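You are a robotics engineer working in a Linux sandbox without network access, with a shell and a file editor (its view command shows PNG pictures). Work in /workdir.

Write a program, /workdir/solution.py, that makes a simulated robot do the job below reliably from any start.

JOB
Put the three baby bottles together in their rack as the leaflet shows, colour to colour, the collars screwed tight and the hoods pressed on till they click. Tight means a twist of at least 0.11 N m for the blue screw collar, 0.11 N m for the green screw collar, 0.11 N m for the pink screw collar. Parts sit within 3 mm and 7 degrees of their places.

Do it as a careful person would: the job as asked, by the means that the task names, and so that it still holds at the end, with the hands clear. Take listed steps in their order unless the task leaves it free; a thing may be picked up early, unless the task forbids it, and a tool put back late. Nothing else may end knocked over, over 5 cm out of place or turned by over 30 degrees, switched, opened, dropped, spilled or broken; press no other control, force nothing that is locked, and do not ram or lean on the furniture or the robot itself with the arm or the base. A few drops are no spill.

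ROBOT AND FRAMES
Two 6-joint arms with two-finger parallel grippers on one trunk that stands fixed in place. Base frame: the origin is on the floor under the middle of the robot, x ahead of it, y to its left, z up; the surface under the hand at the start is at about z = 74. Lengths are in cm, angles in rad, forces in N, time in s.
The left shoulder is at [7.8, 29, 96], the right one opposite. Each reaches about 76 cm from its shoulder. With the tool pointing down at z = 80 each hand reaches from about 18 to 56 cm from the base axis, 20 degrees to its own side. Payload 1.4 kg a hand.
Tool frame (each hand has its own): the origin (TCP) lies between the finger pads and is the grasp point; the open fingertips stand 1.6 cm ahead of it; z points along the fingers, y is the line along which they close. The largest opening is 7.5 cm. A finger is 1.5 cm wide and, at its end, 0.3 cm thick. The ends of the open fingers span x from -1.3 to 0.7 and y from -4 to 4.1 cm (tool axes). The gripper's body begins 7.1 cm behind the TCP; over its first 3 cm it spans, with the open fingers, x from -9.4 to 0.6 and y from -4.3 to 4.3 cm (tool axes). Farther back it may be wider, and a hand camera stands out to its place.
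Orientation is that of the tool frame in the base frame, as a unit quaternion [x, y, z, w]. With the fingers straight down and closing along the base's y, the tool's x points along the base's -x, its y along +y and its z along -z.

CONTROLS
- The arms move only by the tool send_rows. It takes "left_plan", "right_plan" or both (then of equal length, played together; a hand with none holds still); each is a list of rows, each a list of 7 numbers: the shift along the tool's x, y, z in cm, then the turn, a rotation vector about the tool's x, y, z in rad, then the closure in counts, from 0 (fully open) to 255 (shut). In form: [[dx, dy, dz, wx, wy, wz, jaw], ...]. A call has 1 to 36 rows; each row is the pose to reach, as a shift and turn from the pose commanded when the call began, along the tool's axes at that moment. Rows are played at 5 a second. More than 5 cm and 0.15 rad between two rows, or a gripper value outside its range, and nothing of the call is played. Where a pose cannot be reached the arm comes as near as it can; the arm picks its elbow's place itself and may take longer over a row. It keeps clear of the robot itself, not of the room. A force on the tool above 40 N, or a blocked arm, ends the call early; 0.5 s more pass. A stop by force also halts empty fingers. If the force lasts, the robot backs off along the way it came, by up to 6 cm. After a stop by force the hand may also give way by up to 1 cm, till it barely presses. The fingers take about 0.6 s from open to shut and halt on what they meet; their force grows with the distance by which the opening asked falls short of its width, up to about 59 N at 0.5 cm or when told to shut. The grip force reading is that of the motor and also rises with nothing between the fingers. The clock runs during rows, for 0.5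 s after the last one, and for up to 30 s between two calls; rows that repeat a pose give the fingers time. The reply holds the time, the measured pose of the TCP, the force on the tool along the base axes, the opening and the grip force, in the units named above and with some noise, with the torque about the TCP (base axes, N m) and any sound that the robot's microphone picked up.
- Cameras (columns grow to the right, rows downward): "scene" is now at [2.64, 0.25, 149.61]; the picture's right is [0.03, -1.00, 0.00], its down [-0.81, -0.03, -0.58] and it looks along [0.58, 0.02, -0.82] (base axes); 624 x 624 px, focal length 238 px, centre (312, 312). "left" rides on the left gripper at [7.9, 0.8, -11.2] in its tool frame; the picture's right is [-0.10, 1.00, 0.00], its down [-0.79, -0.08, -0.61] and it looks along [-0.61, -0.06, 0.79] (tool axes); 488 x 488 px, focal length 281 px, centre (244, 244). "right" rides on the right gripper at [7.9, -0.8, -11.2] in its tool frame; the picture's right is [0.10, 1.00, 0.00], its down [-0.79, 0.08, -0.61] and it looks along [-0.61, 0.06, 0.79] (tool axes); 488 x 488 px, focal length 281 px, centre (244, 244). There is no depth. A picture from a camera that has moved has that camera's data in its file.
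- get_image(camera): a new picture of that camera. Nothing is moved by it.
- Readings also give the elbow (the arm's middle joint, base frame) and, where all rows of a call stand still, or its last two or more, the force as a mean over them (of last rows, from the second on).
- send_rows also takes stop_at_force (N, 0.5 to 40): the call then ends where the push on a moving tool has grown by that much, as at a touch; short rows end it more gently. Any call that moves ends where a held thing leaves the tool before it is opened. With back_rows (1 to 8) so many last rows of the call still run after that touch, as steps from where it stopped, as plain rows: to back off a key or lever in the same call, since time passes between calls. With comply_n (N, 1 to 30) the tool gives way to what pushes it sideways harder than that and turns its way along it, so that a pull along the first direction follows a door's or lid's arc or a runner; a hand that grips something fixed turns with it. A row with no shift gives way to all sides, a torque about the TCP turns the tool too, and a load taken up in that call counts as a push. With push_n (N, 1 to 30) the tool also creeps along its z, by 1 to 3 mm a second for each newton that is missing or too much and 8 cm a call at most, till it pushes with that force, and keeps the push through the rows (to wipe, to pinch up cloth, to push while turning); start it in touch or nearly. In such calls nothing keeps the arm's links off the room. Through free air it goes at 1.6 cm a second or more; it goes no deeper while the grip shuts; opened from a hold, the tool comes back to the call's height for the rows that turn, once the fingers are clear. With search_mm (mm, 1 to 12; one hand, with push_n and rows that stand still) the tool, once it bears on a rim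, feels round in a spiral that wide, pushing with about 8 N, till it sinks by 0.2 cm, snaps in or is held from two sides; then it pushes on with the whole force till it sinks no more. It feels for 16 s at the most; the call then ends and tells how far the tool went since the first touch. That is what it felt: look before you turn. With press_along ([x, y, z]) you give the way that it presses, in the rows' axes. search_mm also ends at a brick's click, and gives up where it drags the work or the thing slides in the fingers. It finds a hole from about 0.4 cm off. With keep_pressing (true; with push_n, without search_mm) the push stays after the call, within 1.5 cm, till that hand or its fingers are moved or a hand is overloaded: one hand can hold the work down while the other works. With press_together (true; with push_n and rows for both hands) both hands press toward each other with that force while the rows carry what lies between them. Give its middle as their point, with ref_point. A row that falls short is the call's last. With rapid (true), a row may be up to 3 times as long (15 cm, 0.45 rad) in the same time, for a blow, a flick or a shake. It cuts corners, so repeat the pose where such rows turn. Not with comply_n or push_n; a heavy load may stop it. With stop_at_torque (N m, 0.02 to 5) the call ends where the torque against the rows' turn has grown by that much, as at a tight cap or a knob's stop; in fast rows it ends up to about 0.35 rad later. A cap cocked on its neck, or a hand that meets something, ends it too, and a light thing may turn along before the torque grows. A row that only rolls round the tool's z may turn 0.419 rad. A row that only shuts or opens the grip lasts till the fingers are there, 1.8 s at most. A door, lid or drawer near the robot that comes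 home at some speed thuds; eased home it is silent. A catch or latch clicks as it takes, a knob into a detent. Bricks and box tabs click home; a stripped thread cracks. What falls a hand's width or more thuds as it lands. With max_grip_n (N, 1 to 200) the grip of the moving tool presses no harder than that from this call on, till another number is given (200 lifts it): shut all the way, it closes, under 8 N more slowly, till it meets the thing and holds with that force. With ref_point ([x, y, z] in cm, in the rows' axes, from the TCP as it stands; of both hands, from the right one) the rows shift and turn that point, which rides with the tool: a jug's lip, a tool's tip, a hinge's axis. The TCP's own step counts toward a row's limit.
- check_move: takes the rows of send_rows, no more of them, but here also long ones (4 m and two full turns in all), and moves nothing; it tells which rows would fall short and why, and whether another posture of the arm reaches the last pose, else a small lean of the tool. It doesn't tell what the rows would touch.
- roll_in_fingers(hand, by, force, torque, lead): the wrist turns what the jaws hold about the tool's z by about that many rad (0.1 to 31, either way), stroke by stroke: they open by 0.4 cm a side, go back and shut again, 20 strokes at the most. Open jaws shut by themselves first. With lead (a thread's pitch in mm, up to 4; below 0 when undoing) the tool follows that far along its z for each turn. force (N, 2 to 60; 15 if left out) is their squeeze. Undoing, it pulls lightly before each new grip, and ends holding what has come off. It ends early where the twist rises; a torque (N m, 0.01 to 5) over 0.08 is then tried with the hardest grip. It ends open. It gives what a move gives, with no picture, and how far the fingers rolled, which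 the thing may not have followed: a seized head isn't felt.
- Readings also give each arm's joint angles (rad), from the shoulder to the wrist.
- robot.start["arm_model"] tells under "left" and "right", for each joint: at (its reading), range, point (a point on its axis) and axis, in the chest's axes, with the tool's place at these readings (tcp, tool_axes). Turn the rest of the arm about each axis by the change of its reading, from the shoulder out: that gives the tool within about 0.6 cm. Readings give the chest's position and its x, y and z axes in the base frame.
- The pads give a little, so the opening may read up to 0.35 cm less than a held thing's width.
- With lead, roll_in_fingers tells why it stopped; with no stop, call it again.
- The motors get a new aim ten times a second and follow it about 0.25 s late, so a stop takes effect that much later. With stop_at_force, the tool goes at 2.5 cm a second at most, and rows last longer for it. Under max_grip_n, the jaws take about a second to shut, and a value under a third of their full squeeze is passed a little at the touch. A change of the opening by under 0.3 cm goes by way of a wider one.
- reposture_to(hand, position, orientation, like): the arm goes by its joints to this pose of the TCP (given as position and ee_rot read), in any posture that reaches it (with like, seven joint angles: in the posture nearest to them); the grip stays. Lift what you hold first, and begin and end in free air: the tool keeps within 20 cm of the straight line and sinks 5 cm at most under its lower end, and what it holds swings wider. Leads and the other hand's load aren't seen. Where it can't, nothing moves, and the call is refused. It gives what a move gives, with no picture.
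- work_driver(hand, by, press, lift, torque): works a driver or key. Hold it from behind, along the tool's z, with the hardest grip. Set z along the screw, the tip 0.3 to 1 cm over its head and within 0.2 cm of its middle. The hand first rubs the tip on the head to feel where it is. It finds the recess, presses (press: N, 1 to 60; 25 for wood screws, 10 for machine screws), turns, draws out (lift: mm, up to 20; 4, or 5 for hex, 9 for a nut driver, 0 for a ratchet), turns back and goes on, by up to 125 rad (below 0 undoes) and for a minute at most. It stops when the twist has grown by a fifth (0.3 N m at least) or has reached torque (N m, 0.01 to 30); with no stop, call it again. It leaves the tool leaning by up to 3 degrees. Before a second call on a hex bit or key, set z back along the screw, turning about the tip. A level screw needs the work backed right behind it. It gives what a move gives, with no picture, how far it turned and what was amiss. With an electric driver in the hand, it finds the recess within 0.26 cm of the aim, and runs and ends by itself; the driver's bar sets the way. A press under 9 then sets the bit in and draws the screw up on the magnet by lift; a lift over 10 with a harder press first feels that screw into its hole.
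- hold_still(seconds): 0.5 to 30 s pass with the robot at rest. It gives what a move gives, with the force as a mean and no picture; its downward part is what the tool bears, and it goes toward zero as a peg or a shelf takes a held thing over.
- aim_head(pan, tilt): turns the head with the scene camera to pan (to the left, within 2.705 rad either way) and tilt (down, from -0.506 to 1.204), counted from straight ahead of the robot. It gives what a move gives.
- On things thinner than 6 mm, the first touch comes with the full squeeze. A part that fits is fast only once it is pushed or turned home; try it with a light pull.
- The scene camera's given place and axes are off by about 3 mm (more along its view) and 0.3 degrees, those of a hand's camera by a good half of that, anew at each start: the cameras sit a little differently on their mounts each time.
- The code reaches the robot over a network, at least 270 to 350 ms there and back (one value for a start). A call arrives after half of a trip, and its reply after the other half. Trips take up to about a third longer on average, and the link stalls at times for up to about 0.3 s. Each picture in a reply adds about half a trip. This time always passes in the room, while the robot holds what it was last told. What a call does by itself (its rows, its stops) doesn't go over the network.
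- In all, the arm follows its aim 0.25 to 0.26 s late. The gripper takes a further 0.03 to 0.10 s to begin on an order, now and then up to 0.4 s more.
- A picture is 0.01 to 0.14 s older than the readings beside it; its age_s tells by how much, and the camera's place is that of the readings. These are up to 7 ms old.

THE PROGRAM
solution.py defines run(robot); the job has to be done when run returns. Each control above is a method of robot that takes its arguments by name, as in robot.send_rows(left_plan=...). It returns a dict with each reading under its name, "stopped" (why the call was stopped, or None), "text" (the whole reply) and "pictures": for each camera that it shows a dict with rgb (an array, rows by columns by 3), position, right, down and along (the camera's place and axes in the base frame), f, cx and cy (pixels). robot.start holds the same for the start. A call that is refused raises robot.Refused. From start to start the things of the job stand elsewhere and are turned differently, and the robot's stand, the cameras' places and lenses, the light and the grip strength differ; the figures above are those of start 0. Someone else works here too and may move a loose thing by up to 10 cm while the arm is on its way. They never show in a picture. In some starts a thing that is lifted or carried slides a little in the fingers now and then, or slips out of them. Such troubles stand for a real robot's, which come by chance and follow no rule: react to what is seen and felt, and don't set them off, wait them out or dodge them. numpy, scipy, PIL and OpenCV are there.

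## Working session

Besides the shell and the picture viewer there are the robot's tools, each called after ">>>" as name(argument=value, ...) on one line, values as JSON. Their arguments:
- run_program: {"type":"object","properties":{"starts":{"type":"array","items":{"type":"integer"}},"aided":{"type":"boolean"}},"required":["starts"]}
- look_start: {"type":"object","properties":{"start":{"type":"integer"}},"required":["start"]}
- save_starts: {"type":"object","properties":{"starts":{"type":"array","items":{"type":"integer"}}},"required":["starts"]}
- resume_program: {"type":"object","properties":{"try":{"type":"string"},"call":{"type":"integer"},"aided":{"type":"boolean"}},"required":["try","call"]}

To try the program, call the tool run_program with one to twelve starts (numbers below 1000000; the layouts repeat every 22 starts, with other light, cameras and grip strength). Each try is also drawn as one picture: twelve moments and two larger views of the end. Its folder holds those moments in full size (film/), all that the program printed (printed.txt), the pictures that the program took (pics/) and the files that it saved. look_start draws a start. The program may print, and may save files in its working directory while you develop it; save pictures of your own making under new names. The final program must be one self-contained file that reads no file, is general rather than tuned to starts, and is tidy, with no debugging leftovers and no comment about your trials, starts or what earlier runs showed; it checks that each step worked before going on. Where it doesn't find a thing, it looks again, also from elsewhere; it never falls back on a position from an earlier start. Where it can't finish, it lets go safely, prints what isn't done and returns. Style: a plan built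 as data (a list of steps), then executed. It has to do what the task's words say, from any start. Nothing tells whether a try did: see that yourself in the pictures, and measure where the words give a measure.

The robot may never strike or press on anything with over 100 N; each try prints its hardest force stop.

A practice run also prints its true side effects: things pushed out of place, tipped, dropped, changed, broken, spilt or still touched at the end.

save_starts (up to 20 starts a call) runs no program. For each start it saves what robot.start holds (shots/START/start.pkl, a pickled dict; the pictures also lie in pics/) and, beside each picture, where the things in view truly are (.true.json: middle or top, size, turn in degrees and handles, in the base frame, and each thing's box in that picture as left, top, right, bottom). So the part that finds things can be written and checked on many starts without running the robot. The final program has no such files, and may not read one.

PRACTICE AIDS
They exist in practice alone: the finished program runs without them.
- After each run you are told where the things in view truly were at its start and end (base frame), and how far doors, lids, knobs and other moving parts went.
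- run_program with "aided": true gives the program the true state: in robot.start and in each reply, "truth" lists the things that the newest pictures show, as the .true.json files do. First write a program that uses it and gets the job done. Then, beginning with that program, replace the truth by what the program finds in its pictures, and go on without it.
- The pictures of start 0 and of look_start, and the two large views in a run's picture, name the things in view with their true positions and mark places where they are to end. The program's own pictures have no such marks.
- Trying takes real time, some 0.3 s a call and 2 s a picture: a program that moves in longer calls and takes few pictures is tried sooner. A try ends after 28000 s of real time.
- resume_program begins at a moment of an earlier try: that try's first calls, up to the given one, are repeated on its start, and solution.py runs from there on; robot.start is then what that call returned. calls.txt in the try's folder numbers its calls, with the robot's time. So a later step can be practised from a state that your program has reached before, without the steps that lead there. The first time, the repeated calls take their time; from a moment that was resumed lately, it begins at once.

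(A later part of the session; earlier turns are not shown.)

View /workdir/tmp/m.png

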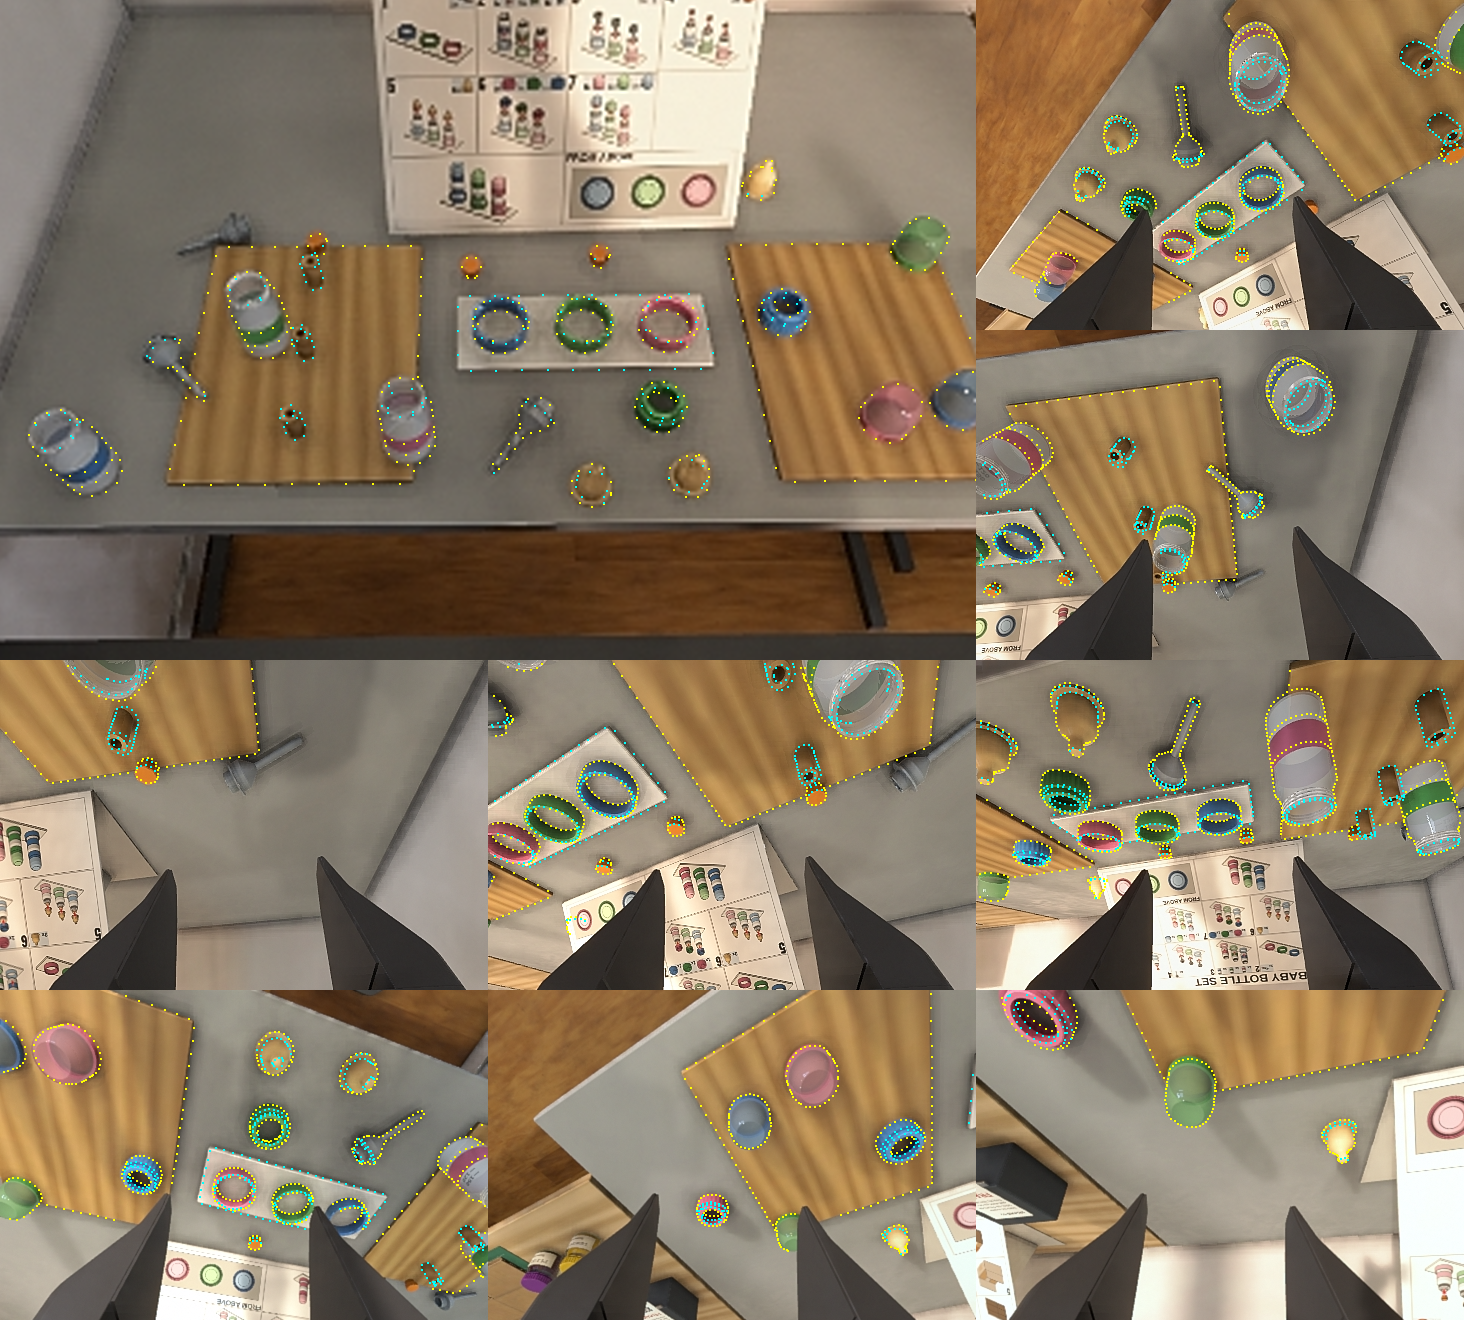

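```bash
cd /workdir && ls && wc -l src/*.py && cat src/10_geometry.py src/20_shapes.py
```

```text
S.py
S_v1.py
__pycache__
ba.py
build.py
crop.py
data
dev.py
devhook.py
klib.py
mont.py
pics
replay.py
runs
shapes.json
shots
solution.py
src
src_v1
start0
tmp
truthall.py
vis.py
  163 src/10_geometry.py
  186 src/20_shapes.py
  191 src/30_view.py
  121 src/40_fit.py
  155 src/45_find.py
  185 src/50_arm.py
  164 src/60_world.py
   41 src/70_handling.py
 1206 total
import cv2
import numpy as np
from scipy.spatial.transform import Rotation

cv2.setNumThreads(1)

# ---------------------------------------------------------------------------
# Poses are 4 x 4 matrices (cm); every helper takes whole stacks of them.
# ---------------------------------------------------------------------------

TABLE = 74.0
UP = np.array([0.0, 0.0, 1.0])
rad = np.radians


class Trouble(Exception):
    """A step did not go as it should."""


def norm(v):
    return np.sqrt((np.asarray(v) ** 2).sum(-1))


def unit(v):
    return v / (norm(v)[..., None] + 1e-12)


def rot(axis, angle):
    angle = np.asarray(angle, float)
    i, j = (axis + 1) % 3, (axis + 2) % 3
    T = np.zeros(angle.shape + (4, 4))
    T[..., axis, axis] = T[..., 3, 3] = 1
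    T[..., i, i] = T[..., j, j] = np.cos(angle)
    T[..., j, i] = np.sin(angle)
    T[..., i, j] = -T[..., j, i]
    return T


def shift(x, y=None, z=None):
    p = np.asarray(x, float) if y is None else np.stack(np.broadcast_arrays(x, y, z), -1)
    T = np.zeros(p.shape[:-1] + (4, 4)) + np.eye(4)
    T[..., :3, 3] = p
    return T


def pos(T):
    return T[..., :3, 3]


def axes(T):
    return T[..., :3, :3]


def inv(T):
    out = T.copy()
    out[..., :3, :3] = np.swapaxes(axes(T), -1, -2)
    out[..., :3, 3] = -(axes(out) @ pos(T)[..., None])[..., 0]
    return out


def apply(T, points):
    return points @ np.swapaxes(axes(T), -1, -2) + pos(T)[..., None, :]


def turn_matrix(w):
    return Rotation.from_rotvec(np.reshape(w, (-1, 3))).as_matrix().reshape(np.shape(w) + (3,))


def turn_vector(R):
    return Rotation.from_matrix(R.reshape(-1, 3, 3)).as_rotvec().reshape(R.shape[:-1])


def displaced(T, d):
    """T shifted by d[:3] and turned about its own origin by d[3:], in its parent's axes."""
    out = shift(pos(T) + d[..., :3])
    out[..., :3, :3] = turn_matrix(d[..., 3:]) @ axes(T)
    return out


def difference(A, B):
    """The displacement that takes A to B."""
    return np.concatenate([pos(B) - pos(A), turn_vector(axes(B) @ np.swapaxes(axes(A), -1, -2))], -1)


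def along(point, axis):
    """A pose at point whose z lies along axis."""
    return shift(point) @ rot(2, np.arctan2(axis[..., 1], axis[..., 0])) @ rot(1, np.arccos(np.clip(axis[..., 2], -1, 1)))


def angle_between(a, b):
    return np.arccos(np.clip((unit(a) * unit(b)).sum(-1), -1, 1))


def grid(*ranges):
    return np.stack(np.meshgrid(*ranges, indexing="ij"), -1).reshape(-1, len(ranges)).astype(float)


def along_line(corners, step):
    """Points and tangents, about step apart, on a polyline."""
    corners = np.asarray(corners, float)
    points, tangents = [], []
    for a, b in zip(corners[:-1], corners[1:]):
        n = max(1, int(norm(b - a) / step + 0.5))
        points.append(a + (b - a) * ((np.arange(n) + 0.5) / n)[:, None])
        tangents.append(np.tile(unit(b - a), (n, 1)))
    return np.vstack(points), np.vstack(tangents)


# ---------------------------------------------------------------------------
# Kinematics of one arm: swivel, three pitch joints, wrist yaw and wrist roll.
# ---------------------------------------------------------------------------

UPPER_ARM, FOREARM, FOREARM_BEND, WRIST_LINK = 26.4, np.hypot(6, 24.5), np.arctan2(6, 24.5), 7.4
WRIST_TO_TCP = np.array([4.4, 0.0, 16.63])
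JOINT_LOW = np.array([-2.5, -1.53, 0.035, -1.536, -1.536, -2.059])
JOINT_HIGH = np.array([2.5, 2.05, 3.05, 1.536, 1.536, 2.059])


def skeleton(base, q):
    """Shoulder, elbow, end of the forearm and wrist."""
    pitch = np.cumsum(q[..., 1:4], -1) - [0, FOREARM_BEND, 0]
    links = np.array([UPPER_ARM, FOREARM, WRIST_LINK])
    zero = np.zeros(pitch.shape[:-1] + (1,))
    r = 2 + np.concatenate([zero, np.cumsum(links * np.sin(pitch), -1)], -1)
    z = np.concatenate([zero, np.cumsum(links * np.cos(pitch), -1)], -1)
    return base + np.stack([r * np.cos(q[..., :1]), r * np.sin(q[..., :1]), z], -1)


def forward(base, q):
    turn = rot(2, q[..., 0]) @ rot(1, q[..., 1:4].sum(-1)) @ rot(0, q[..., 4]) @ rot(2, q[..., 5])
    return shift(skeleton(base, q)[..., 3, :]) @ turn @ shift(WRIST_TO_TCP)


def slack(q):
    """How far (rad) the joints stay from a limit or a straight elbow."""
    return np.minimum(np.minimum(q - JOINT_LOW, JOINT_HIGH - q).min(-1), 0.4 * (q[..., 2] - FOREARM_BEND))


def backward(base, T):
    """Joint angles for T and their slack, which is negative out of reach."""
    wrist = pos(T) - axes(T) @ WRIST_TO_TCP - base
    swivel = np.arctan2(wrist[..., 1], wrist[..., 0])
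    M = rot(2, -swivel) @ T
    pitch = np.arctan2(M[..., 0, 2], M[..., 2, 2]) % (2 * np.pi)
    r = norm(wrist[..., :2]) - 2 - WRIST_LINK * np.sin(pitch)
    z = wrist[..., 2] - WRIST_LINK * np.cos(pitch)
    c = (r * r + z * z - UPPER_ARM ** 2 - FOREARM ** 2) / (2 * UPPER_ARM * FOREARM)
    bend = np.arccos(np.clip(c, -1, 1))
    shoulder = np.arctan2(r, z) - np.arctan2(FOREARM * np.sin(bend), UPPER_ARM + FOREARM * np.cos(bend))
    elbow = bend + FOREARM_BEND
    q = np.stack([swivel, shoulder, elbow, pitch - shoulder - elbow,
                  -np.arcsin(np.clip(M[..., 1, 2], -1, 1)), np.arctan2(M[..., 1, 0], M[..., 1, 1])], -1)
    return q, np.where(c < 1, slack(q), 1 - c)


def jacobian(base, q):
    """How the tool shifts and turns with each joint."""
    T, swivel = forward(base, q), rot(2, q[..., 0])
    pitched = swivel @ rot(1, q[..., 1:4].sum(-1))
    spins = np.stack([swivel[..., :3, 2]] + [swivel[..., :3, 1]] * 3 + [pitched[..., :3, 0], T[..., :3, 2]], -2)
    points = skeleton(base, q)[..., [0, 0, 1, 2, 3, 3], :]
    points[..., 0, :] = base
    return np.swapaxes(np.concatenate([np.cross(spins, pos(T)[..., None, :] - points), spins], -1), -1, -2)
# ---------------------------------------------------------------------------
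# Shapes: their visible edges, what they hide and how far a point is from them.
# Tangents run so that the shape lies on the same side of every outer edge.
# ---------------------------------------------------------------------------

CREASE, BODY, BAND = range(3)


class Lathe:
    """A body of revolution about z; its section runs out along the bottom, up and in again."""

    CELL, PAD = 0.05, 7.0

    def __init__(self, section, band=None, ball=None):
        self.section = np.array(section + section[:1], float)
        self.band, self.ball = band, ball
        self.radius, self.height = self.section.max(0)
        self.middle = np.array([0, 0, self.height / 2])
        self.reach = np.hypot(self.radius, self.height / 2)
        self.runs = np.diff(self.section, axis=0)
        self.normals = unit(self.runs[:, ::-1] * [1, -1])
        core = self.section[:-1] - 0.012 * (self.normals + np.roll(self.normals, 1, 0)) * (self.section[:-1, :1] > 0)
        self.core = np.vstack([core, core[:1]])
        size = ((np.array([self.height + 2 * self.PAD, self.radius + self.PAD])) / self.CELL).astype(int)
        solid = cv2.fillPoly(np.zeros(size, "u1"), [np.round((self.section + [0, self.PAD]) / self.CELL).astype("i4")], 1)
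        self.field = self.CELL * (cv2.distanceTransform(1 - solid, cv2.DIST_L2, 5) - cv2.distanceTransform(solid, cv2.DIST_L2, 5))
        self.rims = self.circles(self.section[cv2.convexHull(self.section.astype("f4"), returnPoints=False)[:, 0]], 0.7)
        self.skin = self.circles(np.vstack([along_line(self.section, 1.1)[0], self.section]), 1.1)
        self.skin = self.skin[np.unique(np.round(self.skin / 1.1), axis=0, return_index=True)[1]]

    @staticmethod
    def circles(rings, step):
        turns = [np.linspace(0, 2 * np.pi, max(4, int(2 * np.pi * r / step)), endpoint=False) for r, _ in rings]
        return np.vstack([np.stack([r * np.cos(a), r * np.sin(a), z + 0 * a], 1) for (r, z), a in zip(rings, turns) if r > 0])

    def distance(self, points):
        r = np.hypot(points[..., 0], points[..., 1]) / self.CELL + 0.5
        z = (points[..., 2] + self.PAD) / self.CELL + 0.5
        rows, columns = self.field.shape
        return self.field[np.clip(z, 0, rows - 1).astype(int), np.clip(r, 0, columns - 1).astype(int)]

    def hides(self, points, eye):
        """Whether the body lies between each point and the eye."""
        D, far = unit(eye - points), norm(eye - points)[:, None]
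        (r0, z0), (dr, dz) = self.core[:-1].T, np.diff(self.core, axis=0).T
        dz = np.where(abs(dz) < 1e-4, 1e-4, dz)
        e, f = r0 + dr / dz * (points[:, 2:] - z0), dr / dz * D[:, 2:]
        a = (D[:, :2] ** 2).sum(1)[:, None] - f * f + 1e-12
        b = (points[:, :2] * D[:, :2]).sum(1)[:, None] - e * f
        square = b * b - a * ((points[:, :2] ** 2).sum(1)[:, None] - e * e)
        t = (np.array([-1, 1])[:, None, None] * np.sqrt(np.maximum(square, 0)) - b) / a
        part = (points[:, 2:] + t * D[:, 2:] - z0) / dz
        return ((square > 0) & (part >= 0) & (part <= 1) & (t > 0.06) & (t < far)).any((0, 2))

    def edges(self, eye, step):
        """Points, tangents and sorts of the outline, the creases and the band's borders as the eye sees them."""
        off, bearing = np.hypot(*eye[:2]) + 1e-9, np.arctan2(eye[1], eye[0])
        rows = []

        def circle(r, z, normals, sharp, outward, sort):
            count = max(6, int(2 * np.pi * r / step))
            a = (np.arange(count) + 0.5) * 2 * np.pi / count
            front, back = (n[0] * (off * np.cos(a) - r) + n[1] * (eye[2] - z) > 0 for n in normals)
            block = np.tile([r, z, 0, 0, 0, 1.0, *outward, 0], (count, 1))
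            block[:, 2], block[:, 8] = a, np.where(front != back, BODY, sort)
            rows.append(block[(front != back) | (front & sharp)])

        for i, (start, run, n) in enumerate(zip(self.section, self.runs, self.normals)):
            cosine = (start[0] - n[1] * (eye[2] - start[1]) / n[0]) / off if abs(n[0]) > 1e-6 and start[0] + run[0] / 2 > 0 else 2
            if abs(cosine) < 1:
                points, tangents = along_line([start, start + run], step)
                banded = (self.band[0] < points[:, 1]) & (points[:, 1] < self.band[1]) if self.band else np.zeros(len(points))
                for sign in (1, -1):
                    rows.append(np.c_[points, np.full(len(points), sign * np.arccos(cosine)), tangents,
                                      np.tile([0, *n], (len(points), 1)), BODY + banded])
            if start[0] > 0:
                circle(*start, (self.normals[i - 1], n), self.normals[i - 1] @ n < 0.64, unit(self.normals[i - 1] + n), CREASE)
        for z, way in zip(self.band or (), (-1, 1)):
            circle(self.radius + 0.01, z, [(1, 0), (1, 0)], True, (0, way), BAND)
        r, z, a, dr, dz, round_, nr, nz, sorts = np.vstack(rows).T
        c, s = np.cos(a + bearing), np.sin(a + bearing)
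        points, tangents = np.stack([r * c, r * s, z], 1), np.stack([dr * c - round_ * s, dr * s + round_ * c, dz], 1)
        across = unit(np.cross(tangents, points - eye))
        way = np.where((across * np.stack([nr * c, nr * s, nz], 1)).sum(1) < 0, -1, 1)[:, None]
        sorts[(sorts == BODY) & self.hides(points + 0.2 * way * across + 0.3 * unit(eye - points), 2 * points - eye)] = CREASE
        shown = ~self.hides(points, eye)
        return points[shown], (tangents * way)[shown], sorts[shown].astype(int)


class Slab:
    """A box that stands on z = 0 with its middle over the origin."""

    def __init__(self, *size):
        self.half = np.array(size, float) / 2
        self.height = size[2]
        self.middle, self.reach = self.half * UP, norm(self.half)

    def distance(self, points):
        out = abs(points - self.middle) - self.half
        return norm(np.maximum(out, 0)) + np.minimum(out.max(-1), 0)

    def edges(self, eye, step):
        corners = self.half[:2] * np.array([[1, 1], [1, -1], [-1, -1], [-1, 1], [1, 1]])
        lines = []
        for a, b in zip(corners[:-1], corners[1:]):
            z = 0 if (a + b) @ (eye[:2] - a) > 0 else self.height
            lines.append(along_line([[*a, z], [*b, z]], 2 * step))
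        points, tangents = map(np.vstack, zip(*lines))
        return points, tangents, np.full(len(points), BODY)


# A ball is the height and radius of the plainest blob of a part.
SHAPES = {
    "bottle": Lathe([(0, 0), (2.53, 0), (2.55, 7.35), (2.1, 8.25), (2.1, 9.8), (1.8, 9.8), (1.8, 8.2), (2.3, 7.2), (2.3, 0.25), (0, 0.25)],
                    band=(2.6, 5.2), ball=(3.9, 2.5)),
    "tube": Lathe([(0, 0), (0.41, 0), (0.41, 5.33), (1.67, 6.77), (1.67, 7.78), (2.01, 7.78), (2.01, 7.97), (1.24, 7.97), (1.24, 8.92),
                   (0.96, 8.92), (0.96, 7.9), (0, 7.9)], ball=(7.3, 1.8)),
    "insert": Lathe([(0, 0), (0.84, 0), (0.93, 0.85), (1.11, 0.85), (1.11, 1.7), (0, 1.7)], ball=(0.9, 1.15)),
    "teat": Lathe([(0, 0), (2.04, 0), (2.04, 0.28), (1.57, 0.28), (1.57, 2.2), (0.97, 2.86), (0.56, 3.42), (0.56, 4.3), (0.47, 4.6), (0, 4.72)],
                  ball=(1.2, 2.0)),
    "collar": Lathe([(2.2, 0), (2.52, 0), (2.53, 1.85), (2.14, 1.85), (2.14, 2.55), (1.58, 2.55), (1.58, 1.7), (2.2, 1.7)], ball=(1.2, 2.55)),
    "hood": Lathe([(0, 0), (2.46, 0), (2.48, 1.4), (2.41, 3.12), (2.16, 4.15), (1.56, 4.74), (0, 4.8)], ball=(2.2, 2.8)),
}
RING = Lathe([(2.65, 0.8), (3.08, 0.8), (3.08, 2.8), (2.82, 2.8), (2.65, 2.5)])
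POST = Lathe([(0, 0.8), (1.0, 0.8), (1.0, 4.8), (0.55, 4.8), (0.55, 2.0), (0, 2.0)])
PLATE, BOARD = Slab(9.5, 28, 0.8), Slab(30, 24.5, 0.8)

# Tints on the red-green and yellow-blue axes, counted from the grey of the table; (0, 0) stands for none.
TINTS = {"blue": (-0.58, -0.66), "green": (-0.68, 0.26), "pink": (0.76, 0.04), "insert": (0.63, 1.05), "teat": (0.22, 0.44),
         "tube": (-0.06, -0.1), "bottle": (-0.05, -0.1), "board": (0.33, 0.59), None: (0, 0)}
COLOURS = ("blue", "green", "pink")


class Piece:
    """A shape at an offset, with a tint for each sort of its edges."""

    def __init__(self, shape, offset=(0, 0, 0), body=None, band=None, depth=1.0):
        self.shape, self.offset = shape, shift(offset)
        self.tints = depth * np.array([TINTS[None], TINTS[body], TINTS[band]])


class Thing:
    """A rigid thing; its pose is in the tool's frame while it is held."""

    def __init__(self, kind, pose, colour=None, pieces=None):
        self.kind, self.colour, self.local = kind, colour, pose
        self.pieces = pieces or [Piece(SHAPES[kind], body=kind if kind in TINTS else colour, band=colour, depth=0.45 if kind == "hood" else 1)]
        self.shape = self.pieces[0].shape
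        self.holder = None
        self.seated = False

    def __str__(self):
        return f"{self.colour} {self.kind}" if self.colour else self.kind

    def pose(self):
        return self.holder.tool() @ self.local if self.holder else self.local

    def point(self, height):
        return pos(self.pose() @ shift(0, 0, height))

    def middle(self):
        return self.point(self.shape.height / 2)

    def nudge(self, d):
        self.local = displaced(self.local, d)

    def distance(self, points):
        return np.min([piece.shape.distance(apply(inv(self.pose() @ piece.offset), points)) for piece in self.pieces], 0)


# The gripper in its tool frame: the outline of a finger (y counts from its pad) and spheres (x, y, z, radius).
FINGER_OUTLINE = np.array([[0.53, 1.36, -2.3], [0.62, 0.57, -0.4], [0.51, 0.39, 1.6], [0.77, 0, 1.6], [-0.67, -0.05, 1.48], [-3.39, 0.32, -0.86]])
FINGER_HULL = np.vstack([FINGER_OUTLINE, [[0.7, 3.3, -5.6], [0.7, 0, -5.6], [-5.3, 0, -3.5], [-9.5, 0, -5.4], [-9.5, 3.0, -5.6]]])
FINGER_POINTS = np.vstack([[[0.7, 0, 1.6], [0.7, 0.38, 1.6], [0, 0.2, 1.6], [-0.8, 0, 1.6], [-0.8, 0.38, 1.6]]] + [along_line(line, step)[0] for line, step in (
    ([[0.7, 0, 1.6], [0.7, 0, -5.5]], 1.0), ([[0.7, 0.38, 1.6], [0.7, 0.6, -0.4], [0.7, 1.4, -2.3], [0.7, 3.0, -5.5]], 0.9),
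    ([[-0.8, 0, 1.6], [-5.5, 0, -3.5], [-9.5, 0, -5.4]], 1.2), ([[-0.8, 0.38, 1.6], [-3.0, 0.7, -0.8], [-5.5, 1.7, -3.5], [-9.0, 2.8, -5.4]], 1.2),
    ([[-0.4, 0.5, 0.6], [-2.0, 1.6, -2.5], [-4.0, 3.0, -5.5]], 1.4))])
HAND_SPHERES = np.vstack([
    np.c_[grid(np.linspace(-9, 0, 5), np.linspace(-3.6, 3.6, 5), [-6.4]), np.full(25, 1.1)],
    np.c_[grid([-8, -4.4, -0.8], [-2.8, 2.8], [-7.8]), np.full(6, 2.0)],
    [[-4.4, 0, z, 3.6] for z in (-10.5, -13.5, -16.5, -19)],
    [[x, 0, -12.2, 1.4] for x in (0, 2, 4, 6)]])


def finger_points(points, width):
    return np.vstack([(points + [0, width / 2, 0]) * [1, side, 1] for side in (1, -1)])
```

```bash
cd /workdir && cat src/30_view.py src/40_fit.py
```

```text
# ---------------------------------------------------------------------------
# Pictures, and one Gaussian estimate of all poses that they correct.
# ---------------------------------------------------------------------------

BLURS = (5, 2.5, 1.3, 0.7)


def likeness(distance, tint):
    return 1 / (1 + (distance / (0.06 + 0.3 * norm(tint))) ** 2)


class Estimate:
    """The joint covariance of everything that can be nudged."""

    def __init__(self):
        self.blocks, self.cov = {}, np.zeros((0, 0))

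    def reset(self, item, cov, tied_to=None):
        """Forget what was known of item; tied_to is (other item, matrix) if its error follows another's."""
        cov = np.diag(np.square(cov)) if np.ndim(cov) == 1 else cov
        if item not in self.blocks:
            self.blocks[item] = slice(len(self.cov), len(self.cov) + len(cov))
            self.cov = np.pad(self.cov, (0, len(cov)))
        block = self.blocks[item]
        self.cov[block] = self.cov[:, block] = 0
        if tied_to:
            other, link = self.blocks[tied_to[0]], tied_to[1]
            self.cov[block] = link @ self.cov[other]
            self.cov[:, block] = self.cov[:, other] @ link.T
        self.cov[block, block] += cov + 1e-10 * np.eye(len(cov))

    def loosen(self, item, cov, keep=1.0):
        block = self.blocks[item]
        self.cov[block] *= np.reshape(keep, (-1, 1))
        self.cov[:, block] *= keep
        self.cov[block, block] += np.diag(np.square(cov)) if np.ndim(cov) == 1 else cov

    def of(self, item):
        return self.cov[self.blocks[item], self.blocks[item]]

    def nudge(self, d):
        for item, block in self.blocks.items():
            item.nudge(d[block])


class Mount:
    """How a camera sits off its given place, in its own axes, and the tint that it gives to grey."""

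    def __init__(self):
        self.offset, self.grey = np.eye(4), None

    def nudge(self, d):
        self.offset = displaced(self.offset, d)


class View:
    """One picture. With an arm it is that hand's, and follows the estimate of the hand's pose."""

    def __init__(self, picture, mount, arm=None):
        self.mount, self.arm, self.held = mount, arm, arm and arm.held
        u, _, vt = np.linalg.svd(np.array([picture["right"], picture["down"], picture["along"]]).T)
        self.given = shift(picture["position"])
        self.given[:3, :3] = u @ vt
        if arm:
            self.q, self.width = arm.q.copy(), arm.width
            self.given = inv(forward(arm.base, arm.q)) @ self.given
        self.f, self.centre, self.size = picture["f"], np.array([picture["cx"], picture["cy"]]) - 0.5, len(picture["rgb"])
        r, g, b = np.moveaxis(np.log(cv2.GaussianBlur(picture["rgb"].astype("f4"), (0, 0), 0.6) + 12), -1, 0)
        self.tones = np.dstack([(r + g + b) / 3, 1.5 * (r - g), 1.2 * ((r + g) / 2 - b)])
        self.blurs = {}
        self.locate()
        self.cover = np.zeros((self.size, self.size), "u1")
        if arm:
            self.mask_gripper()
        self.balance()

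    def balance(self):
        """Take the camera's colour cast, as seen on the table, out of the tones."""
        if self.mount.grey is None:
            points = grid(np.arange(25, 75, 0.7), np.arange(-55, 55, 0.7), [TABLE])
            tints, grey = self.sample(self.tones, self.project(points[self.shows(points)]))[:, 1:], np.array([0.06, 0.13])
            for reach in (0.3, 0.15, 0.08, 0.05):
                grey = np.median(tints[norm(tints - grey) < max(reach, np.percentile(norm(tints - grey), 5))], 0)
            self.mount.grey = grey
        self.tones[..., 1:] -= self.mount.grey

    def locate(self):
        self.tool = self.arm.tool(self.q) if self.arm else np.eye(4)
        self.pose = self.tool @ self.given @ self.mount.offset
        self.eye = pos(self.pose)

    def mask_gripper(self):
        """Mark the fingers with 1 and the gripper's body with 2."""
        body = grid([-9.7, 0.7], [-4.6, 4.6], [-5.4, -9.5])
        for value, hull in [(1, half) for half in np.split(finger_points(FINGER_HULL, self.width), 2)] + [(2, body)]:
            hull = cv2.convexHull(np.round(self.project(apply(self.tool, hull))).astype("i4"))
            cv2.fillConvexPoly(self.cover, hull, value)
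            cv2.polylines(self.cover, [hull], True, value, 9)
        self.cover[int(0.82 * self.size):, int(0.15 * self.size):int(0.85 * self.size)] = 2

    def project(self, points, pose=None):
        local = apply(inv(self.pose if pose is None else pose), points)
        return self.centre + self.f * local[..., :2] / np.maximum(local[..., 2:], 0.5)

    def scale(self, points):
        """Pixels to the centimetre at these points."""
        return self.f / norm(points - self.eye)

    def blur_for(self, point, length):
        return BLURS[abs(np.log(np.array(BLURS) / (length * self.scale(point)))).argmin()]

    def sample(self, image, pixels):
        flat = pixels.reshape(-1, pixels.shape[-2], 2).astype("f4")
        return cv2.remap(image, flat, None, cv2.INTER_LINEAR, borderMode=cv2.BORDER_REPLICATE).reshape(pixels.shape[:-1] + image.shape[2:])

    def shows(self, points):
        """Whether points fall in the picture and clear of the gripper."""
        pixels = self.project(points)
        inside = ((pixels > 3) & (pixels < self.size - 4)).all(-1) & ((points - self.eye) @ self.pose[:3, 2] > 2)
        column, row = np.moveaxis(np.clip(pixels + 0.5, 0, self.size - 1).astype(int), -1, 0)
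        cover = self.cover[row, column]
        if self.arm:
            between = abs((points - pos(self.tool)) @ self.tool[:3, 1]) < self.width / 2 + 0.3 * (self.held is not None)
            cover = np.where((cover == 1) & between, 0, cover)
        return inside & (cover == 0)

    def normals(self, points, tangents):
        pixels = self.project(points)
        return pixels, unit(self.project(points + 0.01 * tangents) - pixels)[..., ::-1] * [1, -1]

    def find_edges(self, pixels, normals, tints, reach):
        """Distance along each normal to the likeliest edge in the picture, and that edge's strength."""
        steps = np.arange(-reach - 2.5, reach + 2.6, 0.5)
        line, side = pixels[:, None] + normals[:, None] * steps[:, None], normals[:, None, ::-1] * [-1, 1]
        tones = sum(self.sample(self.tones, line + k * side) for k in (-1, 0, 1)) / 3
        unlike = norm(tones[..., 1:] - tints[:, None])
        sense = np.tanh((unlike[:, 8:] - unlike[:, :-8]) / 0.06) * tints.any(1)[:, None]
        slope, steps = norm(tones[:, 4:-2] - tones[:, 2:-4]), steps[3:-3]
        peak = (slope[:, 1:-1] >= slope[:, :-2]) & (slope[:, 1:-1] > slope[:, 2:])
        score = peak * np.sqrt(np.minimum(slope[:, 1:-1], 0.2)) * np.exp(-0.5 * (steps[1:-1] / (0.8 * reach)) ** 2) * (1 + 0.5 * sense)
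        best, each = score.argmax(1) + 1, np.arange(len(score))
        before, top, after = (slope[each, best + k] for k in (-1, 0, 1))
        return steps[best] + 0.25 * np.clip((before - after) / (before - 2 * top + after - 1e-9), -1, 1), top * (score.max(1) > 0)

    def blurred(self, blur):
        """The direction of the edges round each pixel, as a doubled angle, and the tint there."""
        if blur not in self.blurs:
            dx, dy = (cv2.Sobel(self.tones, -1, k, 1 - k) / 8 for k in (1, 0))
            xx, xy, yy = (dx * dx).sum(2), (dx * dy).sum(2), (dy * dy).sum(2)
            field = np.dstack([xx - yy, 2 * xy]) / (xx + yy + 0.03 ** 2)[..., None]
            self.blurs[blur] = cv2.GaussianBlur(field, (0, 0), blur), cv2.GaussianBlur(self.tones[..., 1:], (0, 0), 0.5 * blur)
        return self.blurs[blur]

    def agreement(self, pixels, normals, tints, blur):
        """How well edges lie on the picture's edges, with their own tint on the inner side."""
        field, tint = self.blurred(blur)
        found = self.sample(field, pixels)
        nx, ny = normals[..., 0], normals[..., 1]
        aligned = (nx * nx - ny * ny) * found[..., 0] + 2 * nx * ny * found[..., 1]
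        outside, inside = (norm(self.sample(tint, pixels + way * (0.5 + blur) * normals) - tints.astype("f4")) for way in (1, -1))
        tinted = np.tanh((outside - inside) / 0.06) * likeness(inside, tints)
        return np.where(tints.any(-1), 0.6 * (aligned + tinted), aligned) * ((pixels > 0) & (pixels < self.size)).all(-1)

    def hidden(self, points, things):
        hidden = np.zeros(len(points), bool)
        for thing in things:
            for piece in thing.pieces:
                if isinstance(piece.shape, Lathe):
                    back = inv(thing.pose() @ piece.offset)
                    local, eye = apply(back, points), apply(back, self.eye[None])[0]
                    sight = unit(eye - local)
                    near = norm(piece.shape.middle - local) ** 2 - ((piece.shape.middle - local) * sight).sum(1) ** 2 < piece.shape.reach ** 2
                    if near.any():
                        hidden[near] |= piece.shape.hides(local[near], eye)
        return hidden

    def outline(self, thing, others=(), spacing=4.0):
        """Points and tangents, in the thing's own frame, and tints of the edges that this picture should show."""
        pose, found = thing.pose(), [np.zeros((0, 8))]
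        for piece in thing.pieces:
            shape, eye = piece.shape, apply(inv(pose @ piece.offset), self.eye[None])[0]
            far = norm(eye - shape.middle)
            if far < shape.reach or angle_between((shape.middle - eye) @ axes(pose).T, self.pose[:3, 2]) < 0.9 + shape.reach / far:
                points, tangents, sorts = shape.edges(eye, spacing * far / self.f)
                found.append(np.c_[points + pos(piece.offset), tangents, piece.tints[sorts]])
        found = np.vstack(found)
        found = found[self.shows(apply(pose, found[:, :3]))]
        found = found[~self.hidden(apply(pose, found[:, :3]), [other for other in others if other is not thing or len(thing.pieces) > 1])]
        cells = np.round(self.project(apply(pose, found[:, :3])) / (0.6 * spacing)) @ [1, 1000]
        found = found[np.sort(np.unique(cells, return_index=True)[1])]
        return found[:, :3], found[:, 3:6], found[:, 6:]
class Fit:
    """Brings the estimate into line with one picture."""

    def __init__(self, view, things, estimate):
        self.view, self.estimate = view, estimate
        self.things = [thing for thing in things if thing.holder in (None, view.arm)]
        self.total = np.zeros(len(estimate.cov))
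        self.information = np.zeros_like(estimate.cov)
        self.support, self.count, self.outlines = {}, {}, {}
        self.random = np.random.default_rng(0)
        self.trace()

    def trace(self, things=None):
        for thing in things or self.things:
            self.outlines[thing] = self.view.outline(thing, self.things)

    def edges(self, thing):
        points, tangents, tints = self.outlines[thing]
        pose = thing.pose()
        return apply(pose, points), tangents @ axes(pose).T, tints

    def nudge(self, d):
        self.total += d
        self.estimate.nudge(d)
        self.view.locate()

    def search(self, cov, pixels_at, normals, tints, blurs=(5, 2.5, 1.3)):
        """The displacement, drawn from cov, under which edges agree best with the picture."""
        values, vectors = np.linalg.eigh(cov)
        root = vectors * np.sqrt(np.maximum(values, 0))
        spread = norm(pixels_at(root.T) - pixels_at(np.zeros((1, 6)))).mean(1)
        best = np.zeros((1, 6))
        for k, blur in enumerate(blurs):
            if blur > 1.5 * spread.max() and k < len(blurs) - 1:
                continue
            first = len(best) == 1
            count = int(np.clip(25 * np.prod(1 + 1.5 * spread / blur), 100, 2500)) if first else 400
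            noise = self.random.normal(size=(count, 6)) * (1.3 if first else np.minimum(0.7, 0.8 * blur / (spread + 1e-9)))
            trial = np.vstack([best, best[np.arange(count) % len(best)] + noise])
            score = np.concatenate([self.view.agreement(pixels_at(part @ root.T), normals, tints, blur).mean(1)
                                    for part in np.array_split(trial, 1 + count // 400)])
            best = trial[np.argsort((trial ** 2).sum(1) * 0.004 / blur - score)[:8]]
        return root @ best[0]

    def take(self, item, link, d):
        """Nudge everything as is likeliest if link @ item's error is d."""
        block = self.estimate.blocks[item]
        cross = self.estimate.cov[:, block] @ link.T
        self.nudge(cross @ np.linalg.solve(link @ cross[block], d))

    def find_hand(self, leave_out=()):
        view = self.view
        found = [self.edges(thing) for thing in self.things if not thing.holder and thing not in leave_out]
        points, tangents, tints = (column[::1 + len(column) // 350] for column in map(np.vstack, zip(*found)))
        if len(points) > 20:
            link, camera = view.arm.error_map(view.q), view.given @ view.mount.offset
            d = self.search(link @ self.estimate.of(view.arm) @ link.T, lambda d: view.project(points, displaced(view.tool, d) @ camera),
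                            view.normals(points, tangents)[1], tints)
            self.take(view.arm, link, d)
            self.trace()

    def find_thing(self, thing):
        points, _, tints = self.outlines[thing]
        if len(points) > 8:
            parent = self.view.tool if thing.holder else np.eye(4)
            d = self.search(self.estimate.of(thing), lambda d: self.view.project(apply(parent @ displaced(thing.local, d), points)),
                            self.view.normals(*self.edges(thing)[:2])[1], tints)
            self.take(thing, np.eye(6), d)
            self.trace([thing])

    def measure(self, thing, points, tangents, tints, reach):
        """Normal equations from the edges of one thing (None: the fingers)."""
        view, blocks = self.view, self.estimate.blocks
        pixels, normals = view.normals(points, tangents)
        miss, strength = view.find_edges(pixels, normals, tints, reach)
        pull = np.c_[normals * view.f, -(normals * (pixels - view.centre)).sum(1)] @ axes(view.pose).T
        pull /= ((points - view.eye) @ view.pose[:3, 2])[:, None]

        def about(origin, frame=np.eye(4)):
            return np.c_[pull @ axes(frame), np.cross(points - origin, pull) @ axes(frame)]

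        columns = {view.mount: -about(view.eye, view.tool @ view.given)}
        if thing:
            columns[thing] = about(pos(thing.pose()), view.tool if thing.holder else np.eye(4))
            if view.arm and not thing.holder:
                columns[view.arm] = -about(pos(view.tool)) @ view.arm.error_map(view.q)
        self.support[thing], self.count[thing] = ((abs(miss) < 1.2) & (strength > 0.025)).mean(), len(miss)
        weight = (strength > 0.02) / (1 + (miss / (0.3 * reach)) ** 2) ** 2 * min(1, 40 / len(miss)) / 0.6 ** 2
        J = np.hstack(list(columns.values()))
        return np.r_[tuple(blocks[item] for item in columns)], J.T @ (J * weight[:, None]), J.T @ (weight * miss)

    def refine(self, reaches, leave_out=(), least=0.0):
        view, cov = self.view, self.estimate.cov
        for reach in reaches:
            found = [(thing, *self.edges(thing)) for thing in self.things if thing not in leave_out]
            if view.arm and not view.arm.held and view.width > 2.2:
                points, tangents = along_line(FINGER_OUTLINE, 0.2)
                found.append((None, apply(view.tool, finger_points(points, view.width)), finger_points(tangents, 0) @ axes(view.tool).T,
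                              np.zeros((2 * len(points), 2))))
            self.information, slope = np.zeros_like(cov), np.zeros(len(cov))
            for thing, points, tangents, tints in found:
                if len(points) >= 6:
                    index, information, pull = self.measure(thing, points, tangents, tints, reach)
                    if self.support[thing] >= least:
                        self.information[np.ix_(index, index)] += information
                        slope[index] += pull
            total = cov @ np.linalg.solve(np.eye(len(cov)) + self.information @ cov, slope + self.information @ self.total)
            self.nudge(total - self.total)

    def quality(self):
        """The share of the expected edges that were found."""
        seen = [thing for thing in self.support if thing and not thing.holder]
        return sum(self.support[thing] * self.count[thing] for thing in seen) / (1 + sum(self.count[thing] for thing in seen))

    def commit(self):
        cov = self.estimate.cov
        cov = cov @ np.linalg.inv(np.eye(len(cov)) + self.information @ cov)
        self.estimate.cov = (cov + cov.T) / 2

    def undo(self):
        self.nudge(-self.total)
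```

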